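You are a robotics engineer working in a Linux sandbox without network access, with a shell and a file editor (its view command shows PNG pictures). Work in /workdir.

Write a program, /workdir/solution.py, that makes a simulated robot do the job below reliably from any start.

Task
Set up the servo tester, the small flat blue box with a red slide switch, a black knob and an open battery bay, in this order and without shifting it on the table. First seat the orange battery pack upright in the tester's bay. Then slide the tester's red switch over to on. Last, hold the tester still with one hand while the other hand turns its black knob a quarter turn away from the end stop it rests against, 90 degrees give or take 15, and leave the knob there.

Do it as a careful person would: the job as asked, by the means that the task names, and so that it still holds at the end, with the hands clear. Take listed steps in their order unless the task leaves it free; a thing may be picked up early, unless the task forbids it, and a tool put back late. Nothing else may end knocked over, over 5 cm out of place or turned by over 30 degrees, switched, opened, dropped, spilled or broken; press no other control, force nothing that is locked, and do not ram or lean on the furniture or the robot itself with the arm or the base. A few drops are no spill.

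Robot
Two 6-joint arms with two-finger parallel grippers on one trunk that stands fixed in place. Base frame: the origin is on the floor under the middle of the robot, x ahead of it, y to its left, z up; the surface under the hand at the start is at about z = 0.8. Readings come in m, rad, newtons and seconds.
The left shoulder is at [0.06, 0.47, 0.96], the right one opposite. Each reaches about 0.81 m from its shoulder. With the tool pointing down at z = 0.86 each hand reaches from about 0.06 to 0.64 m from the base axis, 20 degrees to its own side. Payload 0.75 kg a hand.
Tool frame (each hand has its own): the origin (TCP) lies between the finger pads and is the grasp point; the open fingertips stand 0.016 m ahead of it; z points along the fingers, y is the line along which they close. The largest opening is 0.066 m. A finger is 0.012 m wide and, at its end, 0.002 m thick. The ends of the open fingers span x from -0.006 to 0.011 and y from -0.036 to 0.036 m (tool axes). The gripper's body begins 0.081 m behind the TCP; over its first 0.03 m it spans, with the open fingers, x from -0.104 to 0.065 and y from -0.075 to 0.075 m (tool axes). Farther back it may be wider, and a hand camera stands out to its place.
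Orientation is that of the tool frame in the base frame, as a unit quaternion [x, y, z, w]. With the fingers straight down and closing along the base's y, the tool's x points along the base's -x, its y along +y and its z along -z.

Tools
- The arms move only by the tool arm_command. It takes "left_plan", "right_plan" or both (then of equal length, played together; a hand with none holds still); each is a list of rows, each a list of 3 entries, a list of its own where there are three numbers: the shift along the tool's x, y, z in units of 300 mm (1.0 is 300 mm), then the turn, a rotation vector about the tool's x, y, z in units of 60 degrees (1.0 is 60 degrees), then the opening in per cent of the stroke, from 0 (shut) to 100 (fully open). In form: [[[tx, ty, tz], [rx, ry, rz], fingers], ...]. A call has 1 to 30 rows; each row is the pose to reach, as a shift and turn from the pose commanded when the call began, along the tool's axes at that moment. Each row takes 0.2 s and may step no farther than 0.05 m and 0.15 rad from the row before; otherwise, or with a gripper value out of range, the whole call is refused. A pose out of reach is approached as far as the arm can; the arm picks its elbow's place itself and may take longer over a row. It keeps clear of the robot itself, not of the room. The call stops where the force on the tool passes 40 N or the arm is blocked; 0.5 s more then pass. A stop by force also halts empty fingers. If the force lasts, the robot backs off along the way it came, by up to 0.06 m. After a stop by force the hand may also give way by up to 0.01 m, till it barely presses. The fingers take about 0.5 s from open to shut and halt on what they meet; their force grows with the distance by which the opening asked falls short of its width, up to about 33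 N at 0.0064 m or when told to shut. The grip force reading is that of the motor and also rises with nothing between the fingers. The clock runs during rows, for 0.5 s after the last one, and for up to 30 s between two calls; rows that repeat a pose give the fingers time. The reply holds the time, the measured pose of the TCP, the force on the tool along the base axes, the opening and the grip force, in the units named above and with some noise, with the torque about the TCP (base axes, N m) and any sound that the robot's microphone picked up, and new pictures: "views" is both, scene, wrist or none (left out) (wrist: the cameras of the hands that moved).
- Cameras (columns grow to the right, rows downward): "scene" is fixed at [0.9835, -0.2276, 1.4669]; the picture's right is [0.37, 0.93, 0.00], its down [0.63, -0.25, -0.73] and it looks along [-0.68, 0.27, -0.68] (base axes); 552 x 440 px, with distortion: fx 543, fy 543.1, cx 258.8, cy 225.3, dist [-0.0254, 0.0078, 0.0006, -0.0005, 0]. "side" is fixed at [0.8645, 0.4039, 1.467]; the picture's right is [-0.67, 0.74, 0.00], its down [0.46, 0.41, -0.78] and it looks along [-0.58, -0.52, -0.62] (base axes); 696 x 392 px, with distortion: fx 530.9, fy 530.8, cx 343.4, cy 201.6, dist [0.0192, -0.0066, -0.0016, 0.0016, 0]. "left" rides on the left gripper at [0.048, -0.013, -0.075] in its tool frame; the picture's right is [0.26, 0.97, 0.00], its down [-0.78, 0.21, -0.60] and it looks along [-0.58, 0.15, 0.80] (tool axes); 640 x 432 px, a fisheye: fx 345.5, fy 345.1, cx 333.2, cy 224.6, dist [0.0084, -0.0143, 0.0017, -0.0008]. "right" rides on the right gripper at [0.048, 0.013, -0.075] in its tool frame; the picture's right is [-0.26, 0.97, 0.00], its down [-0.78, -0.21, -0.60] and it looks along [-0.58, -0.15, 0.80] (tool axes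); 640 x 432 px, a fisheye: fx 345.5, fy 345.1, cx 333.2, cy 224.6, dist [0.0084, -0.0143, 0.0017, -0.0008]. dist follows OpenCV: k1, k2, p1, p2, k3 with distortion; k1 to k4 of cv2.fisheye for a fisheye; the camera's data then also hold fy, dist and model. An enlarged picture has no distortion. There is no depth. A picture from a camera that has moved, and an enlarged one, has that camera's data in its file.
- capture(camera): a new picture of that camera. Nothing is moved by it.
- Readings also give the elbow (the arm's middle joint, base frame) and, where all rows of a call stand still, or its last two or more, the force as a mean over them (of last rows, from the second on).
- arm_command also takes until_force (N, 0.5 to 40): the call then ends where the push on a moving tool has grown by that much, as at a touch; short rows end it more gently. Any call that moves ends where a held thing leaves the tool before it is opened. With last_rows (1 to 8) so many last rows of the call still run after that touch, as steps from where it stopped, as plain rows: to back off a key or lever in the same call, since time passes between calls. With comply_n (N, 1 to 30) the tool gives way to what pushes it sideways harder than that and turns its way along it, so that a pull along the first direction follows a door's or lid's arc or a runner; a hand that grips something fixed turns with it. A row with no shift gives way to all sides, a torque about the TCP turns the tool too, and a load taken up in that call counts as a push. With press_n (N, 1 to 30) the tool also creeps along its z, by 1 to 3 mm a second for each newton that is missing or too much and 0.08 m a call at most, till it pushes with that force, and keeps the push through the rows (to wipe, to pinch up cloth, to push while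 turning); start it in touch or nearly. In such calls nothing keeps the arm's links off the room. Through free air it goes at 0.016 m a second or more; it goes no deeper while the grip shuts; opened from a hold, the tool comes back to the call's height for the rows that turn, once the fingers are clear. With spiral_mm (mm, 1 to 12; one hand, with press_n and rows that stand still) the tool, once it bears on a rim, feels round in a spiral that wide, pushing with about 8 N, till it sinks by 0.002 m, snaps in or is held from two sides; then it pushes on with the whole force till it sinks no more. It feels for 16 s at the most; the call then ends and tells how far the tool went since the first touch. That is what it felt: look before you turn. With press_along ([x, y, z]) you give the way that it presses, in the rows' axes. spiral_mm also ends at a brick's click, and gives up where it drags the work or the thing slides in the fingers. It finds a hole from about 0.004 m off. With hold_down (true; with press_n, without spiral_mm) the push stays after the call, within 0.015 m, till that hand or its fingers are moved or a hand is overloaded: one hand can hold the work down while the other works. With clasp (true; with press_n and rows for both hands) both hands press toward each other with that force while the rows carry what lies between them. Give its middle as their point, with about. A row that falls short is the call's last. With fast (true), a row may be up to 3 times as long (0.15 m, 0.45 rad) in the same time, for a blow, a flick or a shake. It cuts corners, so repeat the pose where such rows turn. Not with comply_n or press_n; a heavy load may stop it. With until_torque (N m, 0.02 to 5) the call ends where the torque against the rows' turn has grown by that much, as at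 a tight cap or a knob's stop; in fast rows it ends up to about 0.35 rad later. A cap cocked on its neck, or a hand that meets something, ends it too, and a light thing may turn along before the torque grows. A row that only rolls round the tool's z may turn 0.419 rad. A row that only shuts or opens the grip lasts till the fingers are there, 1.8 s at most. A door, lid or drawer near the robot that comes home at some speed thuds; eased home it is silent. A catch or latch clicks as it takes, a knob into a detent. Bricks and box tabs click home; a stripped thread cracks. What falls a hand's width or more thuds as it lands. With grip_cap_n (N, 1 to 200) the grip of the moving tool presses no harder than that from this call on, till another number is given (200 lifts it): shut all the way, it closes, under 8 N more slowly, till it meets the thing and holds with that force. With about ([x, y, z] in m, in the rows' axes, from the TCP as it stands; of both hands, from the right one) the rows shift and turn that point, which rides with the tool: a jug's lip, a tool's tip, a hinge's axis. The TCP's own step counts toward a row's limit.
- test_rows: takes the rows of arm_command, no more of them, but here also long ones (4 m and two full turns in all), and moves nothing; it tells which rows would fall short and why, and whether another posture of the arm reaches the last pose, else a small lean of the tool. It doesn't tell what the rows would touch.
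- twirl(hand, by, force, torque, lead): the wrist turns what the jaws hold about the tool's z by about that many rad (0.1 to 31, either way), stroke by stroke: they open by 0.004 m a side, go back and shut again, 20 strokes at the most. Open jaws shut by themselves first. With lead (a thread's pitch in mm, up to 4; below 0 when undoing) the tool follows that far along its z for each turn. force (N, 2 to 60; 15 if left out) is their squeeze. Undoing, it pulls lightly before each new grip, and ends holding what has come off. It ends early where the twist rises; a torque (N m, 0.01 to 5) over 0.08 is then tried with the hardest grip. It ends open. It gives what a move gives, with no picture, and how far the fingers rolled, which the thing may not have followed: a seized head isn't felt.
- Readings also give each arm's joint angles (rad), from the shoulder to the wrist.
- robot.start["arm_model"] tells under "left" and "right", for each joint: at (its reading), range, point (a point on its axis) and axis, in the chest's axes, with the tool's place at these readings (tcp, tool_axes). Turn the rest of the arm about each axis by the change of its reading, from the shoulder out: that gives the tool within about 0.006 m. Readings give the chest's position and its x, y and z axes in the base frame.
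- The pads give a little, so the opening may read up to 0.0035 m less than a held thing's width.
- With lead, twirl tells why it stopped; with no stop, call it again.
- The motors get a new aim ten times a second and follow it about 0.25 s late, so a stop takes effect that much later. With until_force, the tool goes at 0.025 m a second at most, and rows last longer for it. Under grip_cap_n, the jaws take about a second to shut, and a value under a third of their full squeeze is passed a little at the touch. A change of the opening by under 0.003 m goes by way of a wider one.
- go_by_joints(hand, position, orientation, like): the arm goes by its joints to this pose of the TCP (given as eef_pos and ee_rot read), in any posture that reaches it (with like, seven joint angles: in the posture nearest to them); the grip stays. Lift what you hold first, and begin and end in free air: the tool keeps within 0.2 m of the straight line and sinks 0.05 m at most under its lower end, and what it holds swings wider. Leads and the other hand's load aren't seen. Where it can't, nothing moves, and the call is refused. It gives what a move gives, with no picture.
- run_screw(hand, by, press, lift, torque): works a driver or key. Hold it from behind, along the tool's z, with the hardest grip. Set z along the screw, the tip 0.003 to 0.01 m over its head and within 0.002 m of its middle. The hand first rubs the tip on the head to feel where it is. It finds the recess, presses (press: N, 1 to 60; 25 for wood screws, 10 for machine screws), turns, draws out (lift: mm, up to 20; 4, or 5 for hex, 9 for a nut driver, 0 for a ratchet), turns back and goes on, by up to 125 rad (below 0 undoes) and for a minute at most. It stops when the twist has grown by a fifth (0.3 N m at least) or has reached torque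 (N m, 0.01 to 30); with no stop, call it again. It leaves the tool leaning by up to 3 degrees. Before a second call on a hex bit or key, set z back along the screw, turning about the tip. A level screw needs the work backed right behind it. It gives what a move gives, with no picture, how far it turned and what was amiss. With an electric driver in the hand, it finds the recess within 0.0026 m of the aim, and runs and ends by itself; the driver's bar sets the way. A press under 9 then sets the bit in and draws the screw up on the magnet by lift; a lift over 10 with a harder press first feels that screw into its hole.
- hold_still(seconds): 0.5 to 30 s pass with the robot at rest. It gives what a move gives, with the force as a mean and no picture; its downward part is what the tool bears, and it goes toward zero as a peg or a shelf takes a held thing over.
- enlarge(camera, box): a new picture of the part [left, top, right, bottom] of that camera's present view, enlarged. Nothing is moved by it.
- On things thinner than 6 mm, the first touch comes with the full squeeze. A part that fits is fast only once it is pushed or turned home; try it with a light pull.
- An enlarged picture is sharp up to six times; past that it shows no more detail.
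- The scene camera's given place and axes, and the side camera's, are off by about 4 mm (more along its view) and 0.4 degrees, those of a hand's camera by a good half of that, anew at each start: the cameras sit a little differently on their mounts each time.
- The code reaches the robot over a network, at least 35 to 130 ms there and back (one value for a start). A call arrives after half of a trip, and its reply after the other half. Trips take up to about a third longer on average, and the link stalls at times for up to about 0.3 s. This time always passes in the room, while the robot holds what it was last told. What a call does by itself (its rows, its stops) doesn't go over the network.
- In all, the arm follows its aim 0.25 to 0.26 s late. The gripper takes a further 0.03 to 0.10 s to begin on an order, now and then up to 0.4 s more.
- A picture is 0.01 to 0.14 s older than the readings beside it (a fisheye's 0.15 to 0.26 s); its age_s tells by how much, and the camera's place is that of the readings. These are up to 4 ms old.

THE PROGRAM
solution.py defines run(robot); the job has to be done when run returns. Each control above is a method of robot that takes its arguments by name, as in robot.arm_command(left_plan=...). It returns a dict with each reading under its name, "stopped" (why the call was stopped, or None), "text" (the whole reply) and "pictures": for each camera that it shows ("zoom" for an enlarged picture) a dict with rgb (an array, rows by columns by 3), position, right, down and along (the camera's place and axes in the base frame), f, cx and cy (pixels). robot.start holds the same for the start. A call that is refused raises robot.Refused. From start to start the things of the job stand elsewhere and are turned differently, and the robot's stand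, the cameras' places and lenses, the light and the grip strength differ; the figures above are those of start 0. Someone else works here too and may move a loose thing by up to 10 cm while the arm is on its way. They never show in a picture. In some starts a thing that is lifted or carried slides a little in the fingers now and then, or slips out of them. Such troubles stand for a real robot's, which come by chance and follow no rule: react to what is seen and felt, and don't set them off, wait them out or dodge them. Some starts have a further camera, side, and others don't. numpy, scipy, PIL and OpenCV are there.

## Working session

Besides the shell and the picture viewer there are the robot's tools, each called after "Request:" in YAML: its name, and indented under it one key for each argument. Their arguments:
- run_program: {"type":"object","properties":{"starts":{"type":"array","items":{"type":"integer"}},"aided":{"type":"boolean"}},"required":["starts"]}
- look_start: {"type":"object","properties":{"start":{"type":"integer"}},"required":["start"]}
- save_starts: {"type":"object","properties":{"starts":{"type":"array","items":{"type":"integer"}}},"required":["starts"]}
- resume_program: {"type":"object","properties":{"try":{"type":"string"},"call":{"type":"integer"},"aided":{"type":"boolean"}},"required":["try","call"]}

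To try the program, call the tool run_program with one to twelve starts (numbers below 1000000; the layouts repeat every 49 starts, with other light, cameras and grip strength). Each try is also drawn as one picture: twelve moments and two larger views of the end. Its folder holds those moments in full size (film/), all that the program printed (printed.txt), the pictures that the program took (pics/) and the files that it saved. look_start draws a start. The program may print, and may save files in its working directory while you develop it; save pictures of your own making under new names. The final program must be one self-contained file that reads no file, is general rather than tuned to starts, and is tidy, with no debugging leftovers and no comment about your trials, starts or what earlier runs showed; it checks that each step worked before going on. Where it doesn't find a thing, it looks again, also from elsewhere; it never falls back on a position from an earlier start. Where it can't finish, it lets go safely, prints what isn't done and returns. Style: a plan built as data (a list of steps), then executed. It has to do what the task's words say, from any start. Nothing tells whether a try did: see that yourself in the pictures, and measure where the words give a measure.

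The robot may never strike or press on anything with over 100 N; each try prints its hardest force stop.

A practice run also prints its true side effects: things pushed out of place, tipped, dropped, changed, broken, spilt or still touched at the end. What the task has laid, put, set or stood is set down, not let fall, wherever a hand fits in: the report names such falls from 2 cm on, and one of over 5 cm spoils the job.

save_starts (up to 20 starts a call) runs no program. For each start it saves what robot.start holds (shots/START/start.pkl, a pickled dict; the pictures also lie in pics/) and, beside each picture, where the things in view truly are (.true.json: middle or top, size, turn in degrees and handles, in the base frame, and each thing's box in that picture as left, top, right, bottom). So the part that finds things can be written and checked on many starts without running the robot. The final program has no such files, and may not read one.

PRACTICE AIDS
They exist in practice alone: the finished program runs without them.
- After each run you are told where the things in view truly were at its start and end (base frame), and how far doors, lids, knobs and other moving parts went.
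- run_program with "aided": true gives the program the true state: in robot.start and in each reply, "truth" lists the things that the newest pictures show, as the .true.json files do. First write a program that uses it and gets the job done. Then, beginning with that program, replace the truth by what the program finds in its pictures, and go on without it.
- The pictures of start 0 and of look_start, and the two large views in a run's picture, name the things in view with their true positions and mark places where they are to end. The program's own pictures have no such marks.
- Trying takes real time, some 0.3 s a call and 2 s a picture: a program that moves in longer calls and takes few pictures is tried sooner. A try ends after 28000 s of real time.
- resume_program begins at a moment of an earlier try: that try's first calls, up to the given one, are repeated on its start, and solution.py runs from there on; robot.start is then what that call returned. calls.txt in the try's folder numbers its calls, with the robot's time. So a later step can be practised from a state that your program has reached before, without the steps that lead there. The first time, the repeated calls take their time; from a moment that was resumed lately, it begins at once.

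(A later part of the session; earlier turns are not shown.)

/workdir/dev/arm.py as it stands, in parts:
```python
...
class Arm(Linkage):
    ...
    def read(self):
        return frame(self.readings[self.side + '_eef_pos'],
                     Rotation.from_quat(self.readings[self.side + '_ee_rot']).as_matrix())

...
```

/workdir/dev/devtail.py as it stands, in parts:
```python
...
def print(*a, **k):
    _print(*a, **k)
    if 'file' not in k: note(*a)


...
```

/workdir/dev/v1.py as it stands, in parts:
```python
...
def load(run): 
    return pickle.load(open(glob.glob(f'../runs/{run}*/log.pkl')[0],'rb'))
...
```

```bash
cd /workdir; python3 - <<'E'
import pickle
for r in ('014_start17','014_start30','014_start13'):
    d=pickle.load(open(f'runs/{r}/log.pkl','rb'))
    print('####',r)
    print([t for t in d['start']['truth'] if 'contact' in t['name'] or 'battery' in t['name']])
    last=None
    for i,(n,kw,rep) in enumerate(d['log']):
        if rep.get('truth') and rep.get('pictures'):
            c=[(t['name'][-8:],t.get('now'),t['centre'],t.get('tilt')) for t in rep['truth'] if 'contact' in t['name'] or 'battery pack'==t['name']]
            if c!=last: print(i,n,rep.get('clock'),c)
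            last=c
        if rep.get('heard'): print(i,'heard',rep['heard'])
E
awk '/== seat/{f=1} /== slide/{f=0} f' runs/014_start17/notes.txt | cut -c1-200 | tail -32
```

```text
#### 014_start17
[{'name': 'battery pack', 'centre': [0.344, 0.122, 0.836], 'size': [0.034, 0.022, 0.072], 'yaw': 100.0, 'tilt': 0, 'foot_top_z': [0.8, 0.872]}]
4 capture None [('ery pack', None, [0.344, 0.122, 0.836], 0)]
7 enlarge None [('ery pack', None, [0.344, 0.122, 0.836], 0), (' contact', -0.0, [0.497, -0.153, 0.821], None)]
8 enlarge None [('ery pack', None, [0.344, 0.122, 0.836], 0)]
9 enlarge None [('ery pack', None, [0.344, 0.122, 0.836], 0), (' contact', -0.0, [0.497, -0.153, 0.821], None)]
11 enlarge None [('ery pack', None, [0.344, 0.122, 0.836], 0)]
26 capture None [('ery pack', None, [0.494, -0.154, 0.902], 0), (' contact', -0.0, [0.497, -0.153, 0.821], None)]
32 capture None [('ery pack', None, [0.496, -0.154, 0.885], 0), (' contact', -0.0, [0.497, -0.153, 0.821], None)]
33 enlarge None [('ery pack', None, [0.496, -0.154, 0.885], 0)]
43 enlarge None [('ery pack', None, [0.497, -0.154, 0.858], 0)]
59 heard click
60 capture None [('ery pack', None, [0.498, -0.154, 0.858], 0)]
83 capture None [('ery pack', None, [0.498, -0.155, 0.858], 0)]
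103 enlarge None [('ery pack', None, [0.498, -0.156, 0.858], 0)]
#### 014_start30
[{'name': 'battery pack', 'centre': [0.418, 0.209, 0.836], 'size': [0.034, 0.022, 0.072], 'yaw': 149.0, 'tilt': 0, 'foot_top_z': [0.8, 0.872]}]
4 capture None [('ery pack', None, [0.418, 0.209, 0.836], 0)]
5 enlarge None [('ery pack', None, [0.418, 0.209, 0.836], 0), (' contact', -0.0, [0.437, -0.043, 0.821], None)]
11 enlarge None [('ery pack', None, [0.418, 0.209, 0.836], 0)]
14 capture None [('ery pack', None, [0.418, 0.209, 0.836], 0), (' contact', -0.0, [0.437, -0.043, 0.821], None)]
17 capture None [('ery pack', None, [0.418, 0.209, 0.836], 0)]
25 capture None [('ery pack', None, [0.434, -0.04, 0.904], 1)]
26 enlarge None [('ery pack', None, [0.434, -0.04, 0.904], 1), (' contact', -0.0, [0.437, -0.043, 0.821], None)]
32 capture None [('ery pack', None, [0.437, -0.043, 0.888], 0), (' contact', -0.0, [0.437, -0.043, 0.821], None)]
44 enlarge None [('ery pack', None, [0.437, -0.041, 0.858], 0)]
60 heard click
#### 014_start13
[{'name': 'battery pack', 'centre': [0.491, 0.204, 0.836], 'size': [0.034, 0.022, 0.072], 'yaw': 169.0, 'tilt': 0, 'foot_top_z': [0.8, 0.872]}]
4 capture None [('ery pack', None, [0.491, 0.204, 0.836], 0)]
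26 capture None [('ery pack', None, [0.434, 0.207, 0.817], 90)]
40 capture None [('ery pack', None, [0.463, 0.137, 0.817], 90)]
75 capture None [('ery pack', None, [0.347, -0.129, 0.847], 3)]
78 capture None [('ery pack', None, [0.35, -0.124, 0.838], 2)]
86 enlarge None [('ery pack', None, [0.352, -0.124, 0.836], 0)]
91 capture None [('ery pack', None, [0.352, -0.124, 0.836], 0), (' contact', -0.0, [0.584, -0.198, 0.821], None)]
93 capture None [('ery pack', None, [0.352, -0.124, 0.836], 0)]
101 capture None [('ery pack', None, [0.584, -0.198, 0.901], 1), (' contact', -0.0, [0.584, -0.198, 0.821], None)]
106 capture None [('ery pack', None, [0.584, -0.197, 0.887], 0), (' contact', -0.0, [0.584, -0.198, 0.821], None)]
117 enlarge None [('ery pack', None, [0.583, -0.198, 0.858], 0), (' contact', 0.002, [0.584, -0.198, 0.819], None)]
120 capture None [('ery pack', None, [0.583, -0.198, 0.858], 0)]
141 heard click
160 capture None [('ery pack', None, [0.583, -0.197, 0.858], 0)]
169 enlarge None [('ery pack', None, [0.584, -0.197, 0.858], 0)]
178 enlarge None [('ery pack', None, [0.586, -0.196, 0.858], 0)]
== seat the battery pack in the bay
carry cost 1.3 r tilt36 bank -0 bend0.75 lift1.08 > r tilt36 bank -0 bend1.43 lift0.66 width 0.022000000000000002 seat
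    15.4 r n20 way +++--+ miss [ 1 -4 -1  9  1 -6] mm [-1.   0.7  1.4] terms [[1, 2], [24, 20], [6, 7], [8, 3], [3, 3], [-3, 3]]
sight right ['0.42', '0.42'] [150 334] [ 0.2  5.2  2.2  1.9 -0.7 -0.8] surprise 1 sd [0.7 0.9 0.7] pack [0.0 -0.0 0.0 | 0.0 0.0 0.0]
    23.6 r n31 way ++-++- miss [  1   3  -4 -17   2   7] mm [ 1.5 -0.9 -1.6] terms [[1, 2], [25, 20], [4, 6], [-4, 4], [5, 3], [3, 3]]
sight right ['0.52', '0.65'] [64 78] [-1.  -0.4 -1.6 -0.7  0.7 -0.1] surprise 1 sd [3.1 1.5 0.8] pack [3.7 0.8 0.0 | -0.0 0.0 0.7]
    26.8 r n 9 way ++-+-+ miss [ 1 -2  1  2  0 -4] mm [-0.7  0.2  0.6] terms [[1, 2], [25, 20], [4, 6], [-3, 4], [5, 3], [0, 4]]
sight right ['0.54', '0.53'] [52 78] [-0.3 -0.1 -0.8 -0.   0.1 -0. ] surprise 1 sd [2.1 1.5 0.5] pack [-0.4 -0.0 0.0 | -0.0 0.0 2.2]
    29.5 r n 7 way ++--++ miss [-2 -1  6  3 -5 -3] mm [ 0.7 -0.7 -1.1] terms [[1, 2], [24, 20], [7, 6], [-1, 4], [2, 3], [-2, 4]]
sight right ['0.70', '0.70'] [65 73] [ 0.2  0.4  0.  -0.  -0.1  0. ] surprise 0 sd [1.8 1.4 0.2] pack [-1.2 0.4 0.0 | 0.0 -0.0 0.3]
    31.5 r n 3 way 0-+++- miss [ 0 -4  1  3  2 -3] mm [-0.5  0.2  2.6] terms [[1, 2], [23, 19], [8, 6], [1, 4], [3, 3], [-4, 3]]
sight right ['0.65', '0.65'] [59 71] [-0.1 -0.   0.1 -0.1  0.   0. ] surprise 0 sd [1.6 1.4 0.4] pack [0.1 -0.2 -0.0 | -0.0 -0.0 -0.3]
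gripped 0.0209 0.022000000000000002 [-1.3 -0.2 -2.7 | -0.0 0.2 -0.5]
    41.9 r n34 way -++--+ miss [ 0  0 -2  9  0 -5] mm [-0.5  0.7 -0.1] terms [[0, 2], [23, 19], [7, 6], [9, 4], [3, 3], [-8, 3]]
track [[33, 56], [51, 64], [36, 58]] tester [[101, 144], [231, 262], [166, 178]] [-1.6 -0.7 1.0 | -0.1 0.1 0.0] sd [0.1 0.2 0.3 0.3 0.3 0.6] view [ 0.2 -0.5  0.5 -0.  -0.1  0. ]
    44.5 r n 5 way 0++--+ miss [ 0  1  1 -6  0  8] mm [ 0.3 -0.5 -0.3] terms [[0, 2], [23, 19], [7, 6], [5, 4], [3, 3], [-3, 3]]
    46.7 r n 4 way 0++--+ miss [ 0  3 -4 -1  0  2] mm [ 0.7  0.9 -0.2] terms [[0, 2], [24, 19], [6, 6], [5, 4], [3, 3], [-2, 3]]
    48.5 r n 3 way 0-+00- miss [ 0  1  2 -1 -1  1] mm [-0.4 -0.1 -0.9] terms [[0, 2], [24, 19], [6, 6], [5, 4], [3, 3], [-2, 3]]
track [[35, 59], [42, 64], [36, 59]] tester [[112, 172], [244, 277], [192, 202]] [-0.1 -0.0 -0.4 | -0.1 -0.3 -0.0] sd [0.1 0.2 0.3 0.3 0.3 0.6] view [-0.1  0.  -0.4 -0.1  0.1 -0.1]
off [-0.5 -0.2 -1.4 | -0.2 -0.2 -0.0] [ -0.3  -0.3 -37.4]
    51.4 r n 7 way -++--+ miss [ 0  4 -5  0  3 -5] mm [ 0.7  0.5 -0.6] terms [[0, 2], [24, 19], [6, 6], [5, 4], [3, 3], [-2, 3]]
lowered [-0.3 0.5 0.9 | 0.1 0.0 -0.3] [ 0.7  0.5 -0.6]
    54.0 r n 7 way 0++--+ miss [ 0  2 -2 -2 -1 -1] mm [ 0.5  0.5 -0.2] terms [[0, 2], [24, 19], [6, 6], [5, 4], [3, 3], [-2, 3]]
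lowered [-0.3 0.5 0.5 | -0.0 -0.1 -0.2] [ 0.5  0.5 -0.2]
   press right lead [-0. 20. 13.  9.  5. -0.] e [  1. -10.  -8.  -6.  -1.  -0.] [1.3, 0.3, 11.3]
pressed [0.6 0.2 0.1 | -0.3 0.0 0.1]
    63.9 r n18 way +-++++ miss [-3 -6  4  2 -4 -1] mm [ 0.1 -1.   1.4] terms [[0, 2], [21, 19], [8, 6], [7, 4], [0, 4], [-3, 3]]
    67.8 r n14 way --+++- miss [ 0  2 -1 -6 -2  0] mm [ 1.3 -0.8  0. ] terms [[0, 2], [22, 19], [8, 6], [1, 4], [-2, 4], [-3, 3]]
inspect [[256, 285], [287, 343]] [0.0 -0.0 -0.0 | -0.0 0.0 0.0]
seated? [[39, 48], [36, 48]] [0.2 0.2 0.3 | 0.3 0.3 0.5]
controls 0.0 [160.7 159.5]
   TRUTH ry pack ([0.497, -0.154, 0.858], 1.0, 0);  switch 0.0;  tester ([0.535, -0.175, 0.822], 1.0, 0); er knob -70.0
```

```bash
cd /workdir; sed -n '1,4p;34,48p' runs/014_start17/calls.txt | cut -c1-150; cat dev/a8.py; cp solution.py /tmp/sol_014.py; cat > solution.py <<'E'
def run(robot):
    print(robot.start['text'])
E
```

```text
1 0.9 s go_by_joints
2 4.4 s arm_command
3 5.2 s go_by_joints
4 8.2 s arm_command
34 48.6 s enlarge
35 48.6 s enlarge
36 51.4 s arm_command
37 54.0 s arm_command
38 56.0 s arm_command
39 56.8 s arm_command
40 57.5 s arm_command
41 59.1 s arm_command
42 63.9 s arm_command
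43 67.8 s arm_command
44 67.9 s enlarge
45 68.0 s enlarge
46 73.4 s arm_command
47 73.5 s capture
48 76.7 s arm_command
from dbg import *
from plan import *
R='../runs/004_start4/pics/'
ims=[]
for n,p,q,op in(('002',[0.3985,0.1497,0.8987],[-0.002,1.0,0.002,-0.001],.066),('005',[0.3981,0.1508,0.8955],[0.668,0.744,0.001,-0.006],0),('003',[0.3985,0.1497,0.8987],[-0.002,1.0,0.002,-0.001],.066),('006',[0.3981,0.1508,0.8955],[0.668,0.744,0.001,-0.006],0)):
    pic=json.load(open(R+n+'_zoom.json')); im=cv2.imread(R+n+'_zoom.png'); pic['rgb']=im[:,:,::-1]
    v=View(pic,camera_pose(pic)); T=frame(p,Rotation.from_quat(q).as_matrix()); S=hand_shape('left',op)
    z=1.3 if n in('002','005') else 2
    im=cv2.resize((255*(im/255.)**.55).astype(np.uint8),None,fx=z,fy=z)
    W=placed(T,S)
    for w,px,r in zip(W,v.project(W),S[:,3]):
        cv2.circle(im,tuple((px*z).astype(int).tolist()),max(1,int(z*r*pic['f']/norm(w-v.pose[:3,3]))),(0,255,0),1)
    ims.append(im if z<2 else im[:575,400:1117])
tile(ims,2)
```

Request:
resume_program:
  try: "014_start17"
  call: 38
  aided: true

```text
start 17: the program ran to its end; ended at 56 s after 0 calls; force stops 0; side effects: pack is still touched; picture: runs/015_start17/film.png
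truly, at the start (base frame, m): battery pack middle [0.344, 0.122, 0.836], turned 100.0 degrees; servo tester bay top [0.497, -0.153, 0.822], turned 0.0 degrees; servo tester switch middle [0.489, -0.199, 0.825], slid to 0.0 (shut 0.0, open 0.012); servo tester middle [0.535, -0.175, 0.822], turned 0.0 degrees; servo tester knob middle [0.569, -0.193, 0.826], turned to -70.0 degrees (shut -70.0, open 70.0)
truly, at the end (base frame, m): battery pack middle [0.497, -0.154, 0.858], turned 1.0 degrees; servo tester bay top [0.497, -0.153, 0.822], turned 1.0 degrees; servo tester switch middle [0.489, -0.199, 0.825], slid to 0.0 (shut 0.0, open 0.012); servo tester middle [0.535, -0.175, 0.822], turned 1.0 degrees; servo tester knob middle [0.569, -0.193, 0.826], turned to -70.0 degrees (shut -70.0, open 70.0); servo extension lead middle [0.705, -0.029, 0.805]; banana plug middle [0.744, -0.121, 0.803], turned 107.0 degrees; test lead middle [0.808, -0.233, 0.802]; banana plug middle [0.824, -0.111, 0.803], turned 108.0 degrees; throttle knob middle [0.84, 0.128, 0.838], turned to -60.0 degrees (shut -60.0, open 60.0)
truly, parts that move: servo tester switch slides from 0 (shut) to 12 (open) mm: 0 at the start, 0 to 0 on the way, 0 at the end; servo tester knob turns from -70 (shut) to 70 (open) degrees: -70 at the start, -70 to -70 on the way, -70 at the end; throttle knob turns from -60 (shut) to 60 (open) degrees: -60 at the start, -60 to -60 on the way, -60 at the end
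clock: 56.0
left_eef_pos: [0.3299, 0.3573, 1.0223]
left_ee_rot: [0.196, 0.976, -0.016, 0.09]
left_ft_force: [0.3, -0.4, -0.1]
left_moment: [0.02, -0.03, -0.04]
left_opening: 0.0659
left_grasp_force: 0.1
left_joint angles: [0.398, -0.328, 0.0, 2.047, -0.003, 1.241, 0.003]
left_elbow: [0.0222, 0.4848, 1.2631]
right_eef_pos: [0.4969, -0.1583, 0.8895]
right_ee_rot: [-0.022, 0.954, -0.013, 0.3]
right_ft_force: [2.1, 0.7, 10.9]
right_moment: [-0.01, -0.12, -0.12]
right_opening: 0.0209
right_grasp_force: 33.2
right_joint angles: [0.771, 0.469, 0.0, 1.614, -0.665, 0.719, 1.161]
right_elbow: [0.1961, -0.3367, 1.2002]
right joints allow a turn about the tool's z of: [1.92, -4.189]
chest position: [-0.0, 0.0001, 0.96]
chest axes: [[1.0, 0.0, 0.0002], [0.0, 1.0, -0.0001], [-0.0002, 0.0001, 1.0]]
```

```bash
cd /workdir; python3 - <<'E'
import pickle
d=pickle.load(open('runs/014_start17/log.pkl','rb'))
calls=[(n,kw) for n,kw,_ in d['log'][32:43]]
print([n for n,_ in calls])
open('solution.py','w').write('CALLS=%r\n'%calls+'''
def run(robot):
    def tell(r):
        print([(t['name'],t.get('now'),t['centre']) for t in r.get('truth') or [] if 'contact' in t['name'] or t['name']=='battery pack'], r.get('clock'), r.get('heard'), r.get('right_ft_force'))
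    for n,kw in CALLS:
        tell(getattr(robot,n)(**kw))
    for cam,box in (('scene',[0,100,300,340]),('side',[100,50,400,300])):
        tell(robot.enlarge(camera=cam,box=box))
''')
E
sed -i 's/np\.float64(\([^)]*\))/\1/g' solution.py; python3 -c "import solution"
```

```text
['capture', 'enlarge', 'enlarge', 'arm_command', 'arm_command', 'arm_command', 'arm_command', 'arm_command', 'arm_command', 'arm_command', 'arm_command']
```

Request:
resume_program:
  try: "014_start17"
  call: 32
  aided: true

```text
start 17: the program ran to its end; ended at 68 s after 13 calls; force stops 0; side effects: none; picture: runs/016_start17/film.png
truly, at the start (base frame, m): battery pack middle [0.344, 0.122, 0.836], turned 100.0 degrees; servo tester bay top [0.497, -0.153, 0.822], turned 0.0 degrees; servo tester switch middle [0.489, -0.199, 0.825], slid to 0.0 (shut 0.0, open 0.012); servo tester middle [0.535, -0.175, 0.822], turned 0.0 degrees; servo tester knob middle [0.569, -0.193, 0.826], turned to -70.0 degrees (shut -70.0, open 70.0)
truly, at the end (base frame, m): battery pack middle [0.498, -0.154, 0.858], turned 1.0 degrees; servo tester bay top [0.497, -0.153, 0.822], turned 0.0 degrees; servo tester switch middle [0.489, -0.199, 0.825], slid to 0.0 (shut 0.0, open 0.012); servo tester middle [0.535, -0.175, 0.822], turned 0.0 degrees; servo tester knob middle [0.569, -0.193, 0.826], turned to -70.0 degrees (shut -70.0, open 70.0)
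truly, parts that move: servo tester switch slides from 0 (shut) to 12 (open) mm: 0 at the start, 0 to 0 on the way, 0 at the end; servo tester knob turns from -70 (shut) to 70 (open) degrees: -70 at the start, -70 to -70 on the way, -70 at the end; throttle knob turns from -60 (shut) to 60 (open) degrees: -60 at the start, -60 to -60 on the way, -60 at the end
[('battery pack', None, [0.496, -0.154, 0.885])] None None None
[('battery pack', None, [0.496, -0.154, 0.885])] None None None
[('battery pack', None, [0.496, -0.154, 0.885])] None None None
[('battery pack', None, [0.498, -0.154, 0.872])] 51.2 None [4.0, 1.5, -2.8]
[('battery pack', None, [0.497, -0.154, 0.86])] 53.8 None [-1.1, -1.7, -2.8]
[('battery pack', None, [0.496, -0.154, 0.858])] 55.7 None [-4.7, -5.5, 9.3]
[('battery pack', None, [0.497, -0.154, 0.859])] 56.7 None [0.1, 0.0, -0.5]
[('battery pack', None, [0.498, -0.154, 0.86])] 57.4 None [4.4, 4.0, -0.1]
[('battery pack', None, [0.498, -0.154, 0.858])] 59.0 None [-4.4, -5.1, -1.7]
[('battery pack', None, [0.498, -0.154, 0.858])] 63.8 None [-3.0, -5.2, -3.9]
[('battery pack', None, [0.498, -0.154, 0.858])] 67.7 None [4.7, 3.2, 0.2]
[('battery pack', None, [0.498, -0.154, 0.858])] None None None
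[('battery pack', None, [0.498, -0.154, 0.858])] None None None
```

```bash
cd /workdir; python3 - <<'E'
import pickle,re
d=pickle.load(open('runs/014_start17/log.pkl','rb'))
calls=[(n,kw) for n,kw,_ in d['log'][26:43] if n!='enlarge']
s=open('solution.py').read()
open('solution.py','w').write('CALLS=%r\n'%calls+s[s.index('\n'):])
E
sed -i 's/np\.float64(\([^)]*\))/\1/g' solution.py; python3 -c "import solution"
```

```text
(no output)
```

Request:
resume_program:
  try: "014_start17"
  call: 26
  aided: true

```text
start 17: the program ran to its end; ended at 67 s after 15 calls; force stops 0; side effects: none; picture: runs/017_start17/film.png
truly, at the start (base frame, m): battery pack middle [0.344, 0.122, 0.836], turned 100.0 degrees; servo tester bay top [0.497, -0.153, 0.822], turned 0.0 degrees; servo tester switch middle [0.489, -0.199, 0.825], slid to 0.0 (shut 0.0, open 0.012); servo tester middle [0.535, -0.175, 0.822], turned 0.0 degrees; servo tester knob middle [0.569, -0.193, 0.826], turned to -70.0 degrees (shut -70.0, open 70.0)
truly, at the end (base frame, m): battery pack middle [0.497, -0.154, 0.858], turned 1.0 degrees; servo tester bay top [0.497, -0.153, 0.822], turned 1.0 degrees; servo tester switch middle [0.489, -0.199, 0.825], slid to 0.0 (shut 0.0, open 0.012); servo tester middle [0.535, -0.175, 0.822], turned 1.0 degrees; servo tester knob middle [0.569, -0.193, 0.826], turned to -70.0 degrees (shut -70.0, open 70.0)
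truly, parts that move: servo tester switch slides from 0 (shut) to 12 (open) mm: 0 at the start, 0 to 0 on the way, 0 at the end; servo tester knob turns from -70 (shut) to 70 (open) degrees: -70 at the start, -70 to -70 on the way, -70 at the end; servo tester bay contact slides from 0 (shut) to 2 (open) mm: -0 at the start, -0 to 2.1 on the way, 2 at the end; throttle knob turns from -60 (shut) to 60 (open) degrees: -60 at the start, -60 to -60 on the way, -60 at the end
[('battery pack', None, [0.494, -0.154, 0.902]), ('servo tester bay contact', -0.0, [0.497, -0.153, 0.821])] None None None
[('battery pack', None, [0.497, -0.154, 0.892]), ('servo tester bay contact', -0.0, [0.497, -0.153, 0.821])] 44.2 None [4.0, 2.8, -1.8]
[('battery pack', None, [0.497, -0.153, 0.887]), ('servo tester bay contact', -0.0, [0.497, -0.153, 0.821])] 46.3 None [5.7, 5.7, 0.4]
[('battery pack', None, [0.497, -0.153, 0.886]), ('servo tester bay contact', -0.0, [0.497, -0.153, 0.821])] 48.1 None [5.2, 5.5, -1.3]
[('battery pack', None, [0.497, -0.153, 0.886]), ('servo tester bay contact', -0.0, [0.497, -0.153, 0.821])] None None None
[('battery pack', None, [0.497, -0.154, 0.872]), ('servo tester bay contact', -0.0, [0.497, -0.153, 0.821])] 50.7 None [0.6, 0.8, -2.6]
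[('battery pack', None, [0.498, -0.154, 0.86]), ('servo tester bay contact', -0.0, [0.497, -0.153, 0.821])] 53.2 None [2.8, 3.6, -1.4]
[('battery pack', None, [0.497, -0.154, 0.858]), ('servo tester bay contact', 0.0021, [0.497, -0.153, 0.819])] 55.2 None [0.6, 1.0, 11.0]
[('battery pack', None, [0.497, -0.154, 0.858]), ('servo tester bay contact', 0.002, [0.497, -0.153, 0.82])] 55.9 None [-3.8, -3.8, -3.7]
[('battery pack', None, [0.497, -0.154, 0.858]), ('servo tester bay contact', 0.002, [0.497, -0.153, 0.82])] 56.7 None [2.6, 3.8, -1.5]
[('battery pack', None, [0.497, -0.154, 0.858]), ('servo tester bay contact', 0.002, [0.497, -0.153, 0.819])] 58.3 None [-3.5, -4.7, -0.5]
[('battery pack', None, [0.497, -0.154, 0.858]), ('servo tester bay contact', 0.002, [0.497, -0.153, 0.819])] 63.0 None [3.3, 4.9, -0.3]
[('battery pack', None, [0.497, -0.154, 0.858]), ('servo tester bay contact', 0.002, [0.497, -0.153, 0.819])] 67.0 None [3.0, 1.4, 1.8]
[('battery pack', None, [0.497, -0.154, 0.858]), ('servo tester bay contact', 0.002, [0.497, -0.153, 0.819])] None None None
[('battery pack', None, [0.497, -0.154, 0.858]), ('servo tester bay contact', 0.002, [0.497, -0.153, 0.819])] None None None
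```

```bash
cd /workdir; python3 - <<'E'
import pickle,re
d=pickle.load(open('runs/014_start17/log.pkl','rb'))
calls=[(n,kw) for n,kw,_ in d['log'][26:32]]+[('capture',{'camera':'scene'})]+[(n,kw) for n,kw,_ in d['log'][35:43]]
s=open('solution.py').read()
open('solution.py','w').write('CALLS=%r\n'%calls+s[s.index('\n'):].replace("for cam,box in (('scene',[0,100,300,340]),('side',[100,50,400,300])):","for cam,box in ():"))
E
sed -i 's/np\.float64(\([^)]*\))/\1/g' solution.py; python3 -c "import solution"
```

```text
(no output)
```

Request:
resume_program:
  try: "014_start17"
  call: 26
  aided: true

```text
start 17: the program ran to its end; ended at 67 s after 15 calls; force stops 0; side effects: none; picture: runs/018_start17/film.png
truly, at the start (base frame, m): battery pack middle [0.344, 0.122, 0.836], turned 100.0 degrees; servo tester bay top [0.497, -0.153, 0.822], turned 0.0 degrees; servo tester switch middle [0.489, -0.199, 0.825], slid to 0.0 (shut 0.0, open 0.012); servo tester middle [0.535, -0.175, 0.822], turned 0.0 degrees; servo tester knob middle [0.569, -0.193, 0.826], turned to -70.0 degrees (shut -70.0, open 70.0)
truly, at the end (base frame, m): battery pack middle [0.497, -0.153, 0.858], turned 1.0 degrees; servo tester bay top [0.497, -0.153, 0.822], turned 0.0 degrees; servo tester switch middle [0.489, -0.199, 0.825], slid to 0.0 (shut 0.0, open 0.012); servo tester middle [0.535, -0.175, 0.822], turned 0.0 degrees; servo tester knob middle [0.569, -0.193, 0.826], turned to -70.0 degrees (shut -70.0, open 70.0); servo tester bay contact middle [0.497, -0.153, 0.819], slid to 0.002 (shut 0.0, open 0.002); extension lead plug middle [0.535, -0.157, 0.825], turned 0.0 degrees
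truly, parts that move: servo tester switch slides from 0 (shut) to 12 (open) mm: 0 at the start, 0 to 0 on the way, 0 at the end; servo tester knob turns from -70 (shut) to 70 (open) degrees: -70 at the start, -70 to -70 on the way, -70 at the end; servo tester bay contact slides from 0 (shut) to 2 (open) mm: -0 at the start, -0 to 2.1 on the way, 2 at the end; throttle knob turns from -60 (shut) to 60 (open) degrees: -60 at the start, -60 to -60 on the way, -60 at the end
[('battery pack', None, [0.494, -0.154, 0.902]), ('servo tester bay contact', -0.0, [0.497, -0.153, 0.821])] None None None
[('battery pack', None, [0.494, -0.154, 0.902]), ('servo tester bay contact', -0.0, [0.497, -0.153, 0.821])] None None None
[('battery pack', None, [0.494, -0.154, 0.902]), ('servo tester bay contact', -0.0, [0.497, -0.153, 0.821])] None None None
[('battery pack', None, [0.497, -0.155, 0.892]), ('servo tester bay contact', -0.0, [0.497, -0.153, 0.821])] 44.3 None [-3.6, -5.9, -4.9]
[('battery pack', None, [0.497, -0.154, 0.886]), ('servo tester bay contact', -0.0, [0.497, -0.153, 0.821])] 46.3 None [0.5, 0.0, -2.2]
[('battery pack', None, [0.497, -0.154, 0.886]), ('servo tester bay contact', -0.0, [0.497, -0.153, 0.821])] 48.1 None [7.0, 6.3, -0.4]
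[('battery pack', None, [0.497, -0.154, 0.886]), ('servo tester bay contact', -0.0, [0.497, -0.153, 0.821])] None None None
[('battery pack', None, [0.497, -0.154, 0.871]), ('servo tester bay contact', -0.0, [0.497, -0.153, 0.821])] 50.7 None [0.7, 1.1, -1.8]
[('battery pack', None, [0.497, -0.153, 0.86]), ('servo tester bay contact', -0.0, [0.497, -0.153, 0.821])] 53.2 None [1.1, 2.1, -1.6]
[('battery pack', None, [0.497, -0.154, 0.858]), ('servo tester bay contact', 0.0021, [0.497, -0.153, 0.819])] 55.2 None [1.3, 1.3, 11.7]
[('battery pack', None, [0.497, -0.154, 0.858]), ('servo tester bay contact', 0.002, [0.497, -0.153, 0.819])] 56.0 None [-1.9, -3.3, -1.9]
[('battery pack', None, [0.497, -0.154, 0.858]), ('servo tester bay contact', 0.002, [0.497, -0.153, 0.82])] 56.7 None [-2.8, -2.7, -2.7]
[('battery pack', None, [0.497, -0.153, 0.858]), ('servo tester bay contact', 0.002, [0.497, -0.153, 0.819])] 58.3 None [-3.8, -5.5, -1.6]
[('battery pack', None, [0.497, -0.153, 0.858]), ('servo tester bay contact', 0.002, [0.497, -0.153, 0.819])] 63.0 None [-1.2, -3.2, -3.8]
[('battery pack', None, [0.497, -0.153, 0.858]), ('servo tester bay contact', 0.002, [0.497, -0.153, 0.819])] 67.0 None [3.1, 2.4, -0.2]
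```

```bash
cd /workdir; sed -i "s/{'camera': 'scene'})/{'camera': 'left'})/" solution.py; grep -c "'camera': 'left'" solution.py
```

```text
1
```

Request:
resume_program:
  try: "014_start17"
  call: 26
  aided: true

```text
start 17: the program ran to its end; ended at 67 s after 15 calls; force stops 0; side effects: none; picture: runs/019_start17/film.png
truly, at the start (base frame, m): battery pack middle [0.344, 0.122, 0.836], turned 100.0 degrees; servo tester bay top [0.497, -0.153, 0.822], turned 0.0 degrees; servo tester switch middle [0.489, -0.199, 0.825], slid to 0.0 (shut 0.0, open 0.012); servo tester middle [0.535, -0.175, 0.822], turned 0.0 degrees; servo tester knob middle [0.569, -0.193, 0.826], turned to -70.0 degrees (shut -70.0, open 70.0)
truly, at the end (base frame, m): battery pack middle [0.497, -0.154, 0.858], turned 1.0 degrees; servo tester bay top [0.497, -0.153, 0.822], turned 0.0 degrees; servo tester switch middle [0.489, -0.199, 0.825], slid to 0.0 (shut 0.0, open 0.012); servo tester middle [0.535, -0.175, 0.822], turned 0.0 degrees; servo tester knob middle [0.569, -0.193, 0.826], turned to -70.0 degrees (shut -70.0, open 70.0); servo tester bay contact middle [0.497, -0.153, 0.819], slid to 0.002 (shut 0.0, open 0.002); extension lead plug middle [0.535, -0.157, 0.825], turned 0.0 degrees
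truly, parts that move: servo tester switch slides from 0 (shut) to 12 (open) mm: 0 at the start, 0 to 0 on the way, 0 at the end; servo tester knob turns from -70 (shut) to 70 (open) degrees: -70 at the start, -70 to -70 on the way, -70 at the end; servo tester bay contact slides from 0 (shut) to 2 (open) mm: -0 at the start, -0 to 2.1 on the way, 2 at the end; throttle knob turns from -60 (shut) to 60 (open) degrees: -60 at the start, -60 to -60 on the way, -60 at the end
[('battery pack', None, [0.494, -0.154, 0.902]), ('servo tester bay contact', -0.0, [0.497, -0.153, 0.821])] None None None
[('battery pack', None, [0.494, -0.154, 0.902]), ('servo tester bay contact', -0.0, [0.497, -0.153, 0.821])] None None None
[('battery pack', None, [0.494, -0.154, 0.902]), ('servo tester bay contact', -0.0, [0.497, -0.153, 0.821])] None None None
[('battery pack', None, [0.497, -0.154, 0.892]), ('servo tester bay contact', -0.0, [0.497, -0.153, 0.821])] 44.3 None [4.1, 3.1, -1.5]
[('battery pack', None, [0.498, -0.154, 0.886]), ('servo tester bay contact', -0.0, [0.497, -0.153, 0.821])] 46.2 None [5.5, 6.1, -0.3]
[('battery pack', None, [0.496, -0.154, 0.886]), ('servo tester bay contact', -0.0, [0.497, -0.153, 0.821])] 48.0 None [-2.0, -1.3, -2.7]
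[('battery pack', None, [0.496, -0.154, 0.886]), ('servo tester bay contact', -0.0, [0.497, -0.153, 0.821])] None None None
[('battery pack', None, [0.497, -0.154, 0.872]), ('servo tester bay contact', -0.0, [0.497, -0.153, 0.821])] 50.6 None [0.8, 1.1, -2.3]
[('battery pack', None, [0.497, -0.153, 0.86]), ('servo tester bay contact', 0.0005, [0.497, -0.153, 0.821])] 53.1 None [0.7, 0.8, -3.1]
[('battery pack', None, [0.497, -0.154, 0.858]), ('servo tester bay contact', 0.0021, [0.497, -0.153, 0.819])] 55.1 None [0.3, 0.7, 10.7]
[('battery pack', None, [0.497, -0.154, 0.858]), ('servo tester bay contact', 0.002, [0.497, -0.153, 0.819])] 55.9 None [-2.1, -1.2, -1.9]
[('battery pack', None, [0.497, -0.154, 0.858]), ('servo tester bay contact', 0.002, [0.497, -0.153, 0.82])] 56.6 None [-0.9, -0.9, -2.8]
[('battery pack', None, [0.497, -0.154, 0.858]), ('servo tester bay contact', 0.002, [0.497, -0.153, 0.819])] 57.8 None [-3.8, -4.1, -3.3]
[('battery pack', None, [0.497, -0.154, 0.858]), ('servo tester bay contact', 0.002, [0.497, -0.153, 0.819])] 62.5 None [5.9, 8.7, 2.2]
[('battery pack', None, [0.497, -0.154, 0.858]), ('servo tester bay contact', 0.002, [0.497, -0.153, 0.819])] 66.5 None [0.1, 1.4, -0.7]
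```

```bash
cd /workdir; python3 - <<'E'
import pickle,re
d=pickle.load(open('runs/014_start17/log.pkl','rb'))
calls=[(n,kw) for n,kw,_ in d['log'][26:45]]
s=open('solution.py').read()
open('solution.py','w').write('CALLS=%r\n'%calls+s[s.index('\n'):])
E
sed -i 's/np\.float64(\([^)]*\))/\1/g' solution.py; python3 -c "import solution"
```

```text
(no output)
```

Request:
resume_program:
  try: "014_start17"
  call: 26
  aided: true

```text
start 17: the program ran to its end; ended at 67 s after 19 calls; force stops 0; side effects: none; picture: runs/020_start17/film.png
truly, at the start (base frame, m): battery pack middle [0.344, 0.122, 0.836], turned 100.0 degrees; servo tester bay top [0.497, -0.153, 0.822], turned 0.0 degrees; servo tester switch middle [0.489, -0.199, 0.825], slid to 0.0 (shut 0.0, open 0.012); servo tester middle [0.535, -0.175, 0.822], turned 0.0 degrees; servo tester knob middle [0.569, -0.193, 0.826], turned to -70.0 degrees (shut -70.0, open 70.0)
truly, at the end (base frame, m): battery pack middle [0.498, -0.153, 0.858], turned 1.0 degrees; servo tester bay top [0.497, -0.153, 0.822], turned 0.0 degrees; servo tester switch middle [0.489, -0.199, 0.825], slid to 0.0 (shut 0.0, open 0.012); servo tester middle [0.535, -0.175, 0.822], turned 0.0 degrees; servo tester knob middle [0.569, -0.193, 0.826], turned to -70.0 degrees (shut -70.0, open 70.0); extension lead plug middle [0.535, -0.157, 0.825], turned 0.0 degrees
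truly, parts that move: servo tester switch slides from 0 (shut) to 12 (open) mm: 0 at the start, 0 to 0 on the way, 0 at the end; servo tester knob turns from -70 (shut) to 70 (open) degrees: -70 at the start, -70 to -70 on the way, -70 at the end; servo tester bay contact slides from 0 (shut) to 2 (open) mm: -0 at the start, -0 to 2.1 on the way, 2 at the end; throttle knob turns from -60 (shut) to 60 (open) degrees: -60 at the start, -60 to -60 on the way, -60 at the end
attery pack', None, [0.494, -0.154, 0.902]), ('servo tester bay contact', -0.0, [0.497, -0.153, 0.821])] None None None
[('battery pack', None, [0.494, -0.154, 0.902]), ('servo tester bay contact', -0.0, [0.497, -0.153, 0.821])] None None None
[('battery pack', None, [0.494, -0.154, 0.902]), ('servo tester bay contact', -0.0, [0.497, -0.153, 0.821])] None None None
[('battery pack', None, [0.498, -0.155, 0.894]), ('servo tester bay contact', -0.0, [0.497, -0.153, 0.821])] 44.3 None [6.9, 5.1, -0.5]
[('battery pack', None, [0.497, -0.154, 0.887]), ('servo tester bay contact', -0.0, [0.497, -0.153, 0.821])] 46.2 None [-1.9, -3.1, -3.4]
[('battery pack', None, [0.498, -0.154, 0.887]), ('servo tester bay contact', -0.0, [0.497, -0.153, 0.821])] 48.0 None [7.9, 7.4, 0.9]
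[('battery pack', None, [0.498, -0.154, 0.887]), ('servo tester bay contact', -0.0, [0.497, -0.153, 0.821])] None None None
[('battery pack', None, [0.498, -0.154, 0.887]), ('servo tester bay contact', -0.0, [0.497, -0.153, 0.821])] None None None
[('battery pack', None, [0.498, -0.154, 0.887]), ('servo tester bay contact', -0.0, [0.497, -0.153, 0.821])] None None None
[('battery pack', None, [0.497, -0.153, 0.872]), ('servo tester bay contact', -0.0, [0.497, -0.153, 0.821])] 50.7 None [4.2, 5.9, -1.9]
[('battery pack', None, [0.497, -0.153, 0.86]), ('servo tester bay contact', 0.0002, [0.497, -0.153, 0.821])] 53.2 None [4.5, 5.5, -1.5]
[('battery pack', None, [0.497, -0.153, 0.858]), ('servo tester bay contact', 0.0021, [0.497, -0.153, 0.819])] 55.2 None [-0.5, -0.6, 9.9]
[('battery pack', None, [0.497, -0.154, 0.858]), ('servo tester bay contact', 0.002, [0.497, -0.153, 0.82])] 56.0 None [-2.5, -4.0, -3.2]
[('battery pack', None, [0.498, -0.153, 0.859]), ('servo tester bay contact', 0.0012, [0.497, -0.153, 0.82])] 56.7 None [4.6, 5.2, -0.7]
[('battery pack', None, [0.498, -0.153, 0.858]), ('servo tester bay contact', 0.002, [0.497, -0.153, 0.819])] 58.3 None [-3.6, -4.8, -0.5]
[('battery pack', None, [0.498, -0.153, 0.858]), ('servo tester bay contact', 0.002, [0.497, -0.153, 0.819])] 63.0 None [3.1, 4.9, -0.1]
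[('battery pack', None, [0.498, -0.153, 0.858]), ('servo tester bay contact', 0.002, [0.497, -0.153, 0.819])] 67.0 None [1.0, -0.7, -2.3]
[('battery pack', None, [0.498, -0.153, 0.858]), ('servo tester bay contact', 0.002, [0.497, -0.153, 0.819])] None None None
[('battery pack', None, [0.498, -0.153, 0.858]), ('servo tester bay contact', 0.002, [0.497, -0.153, 0.819])] None None None
```

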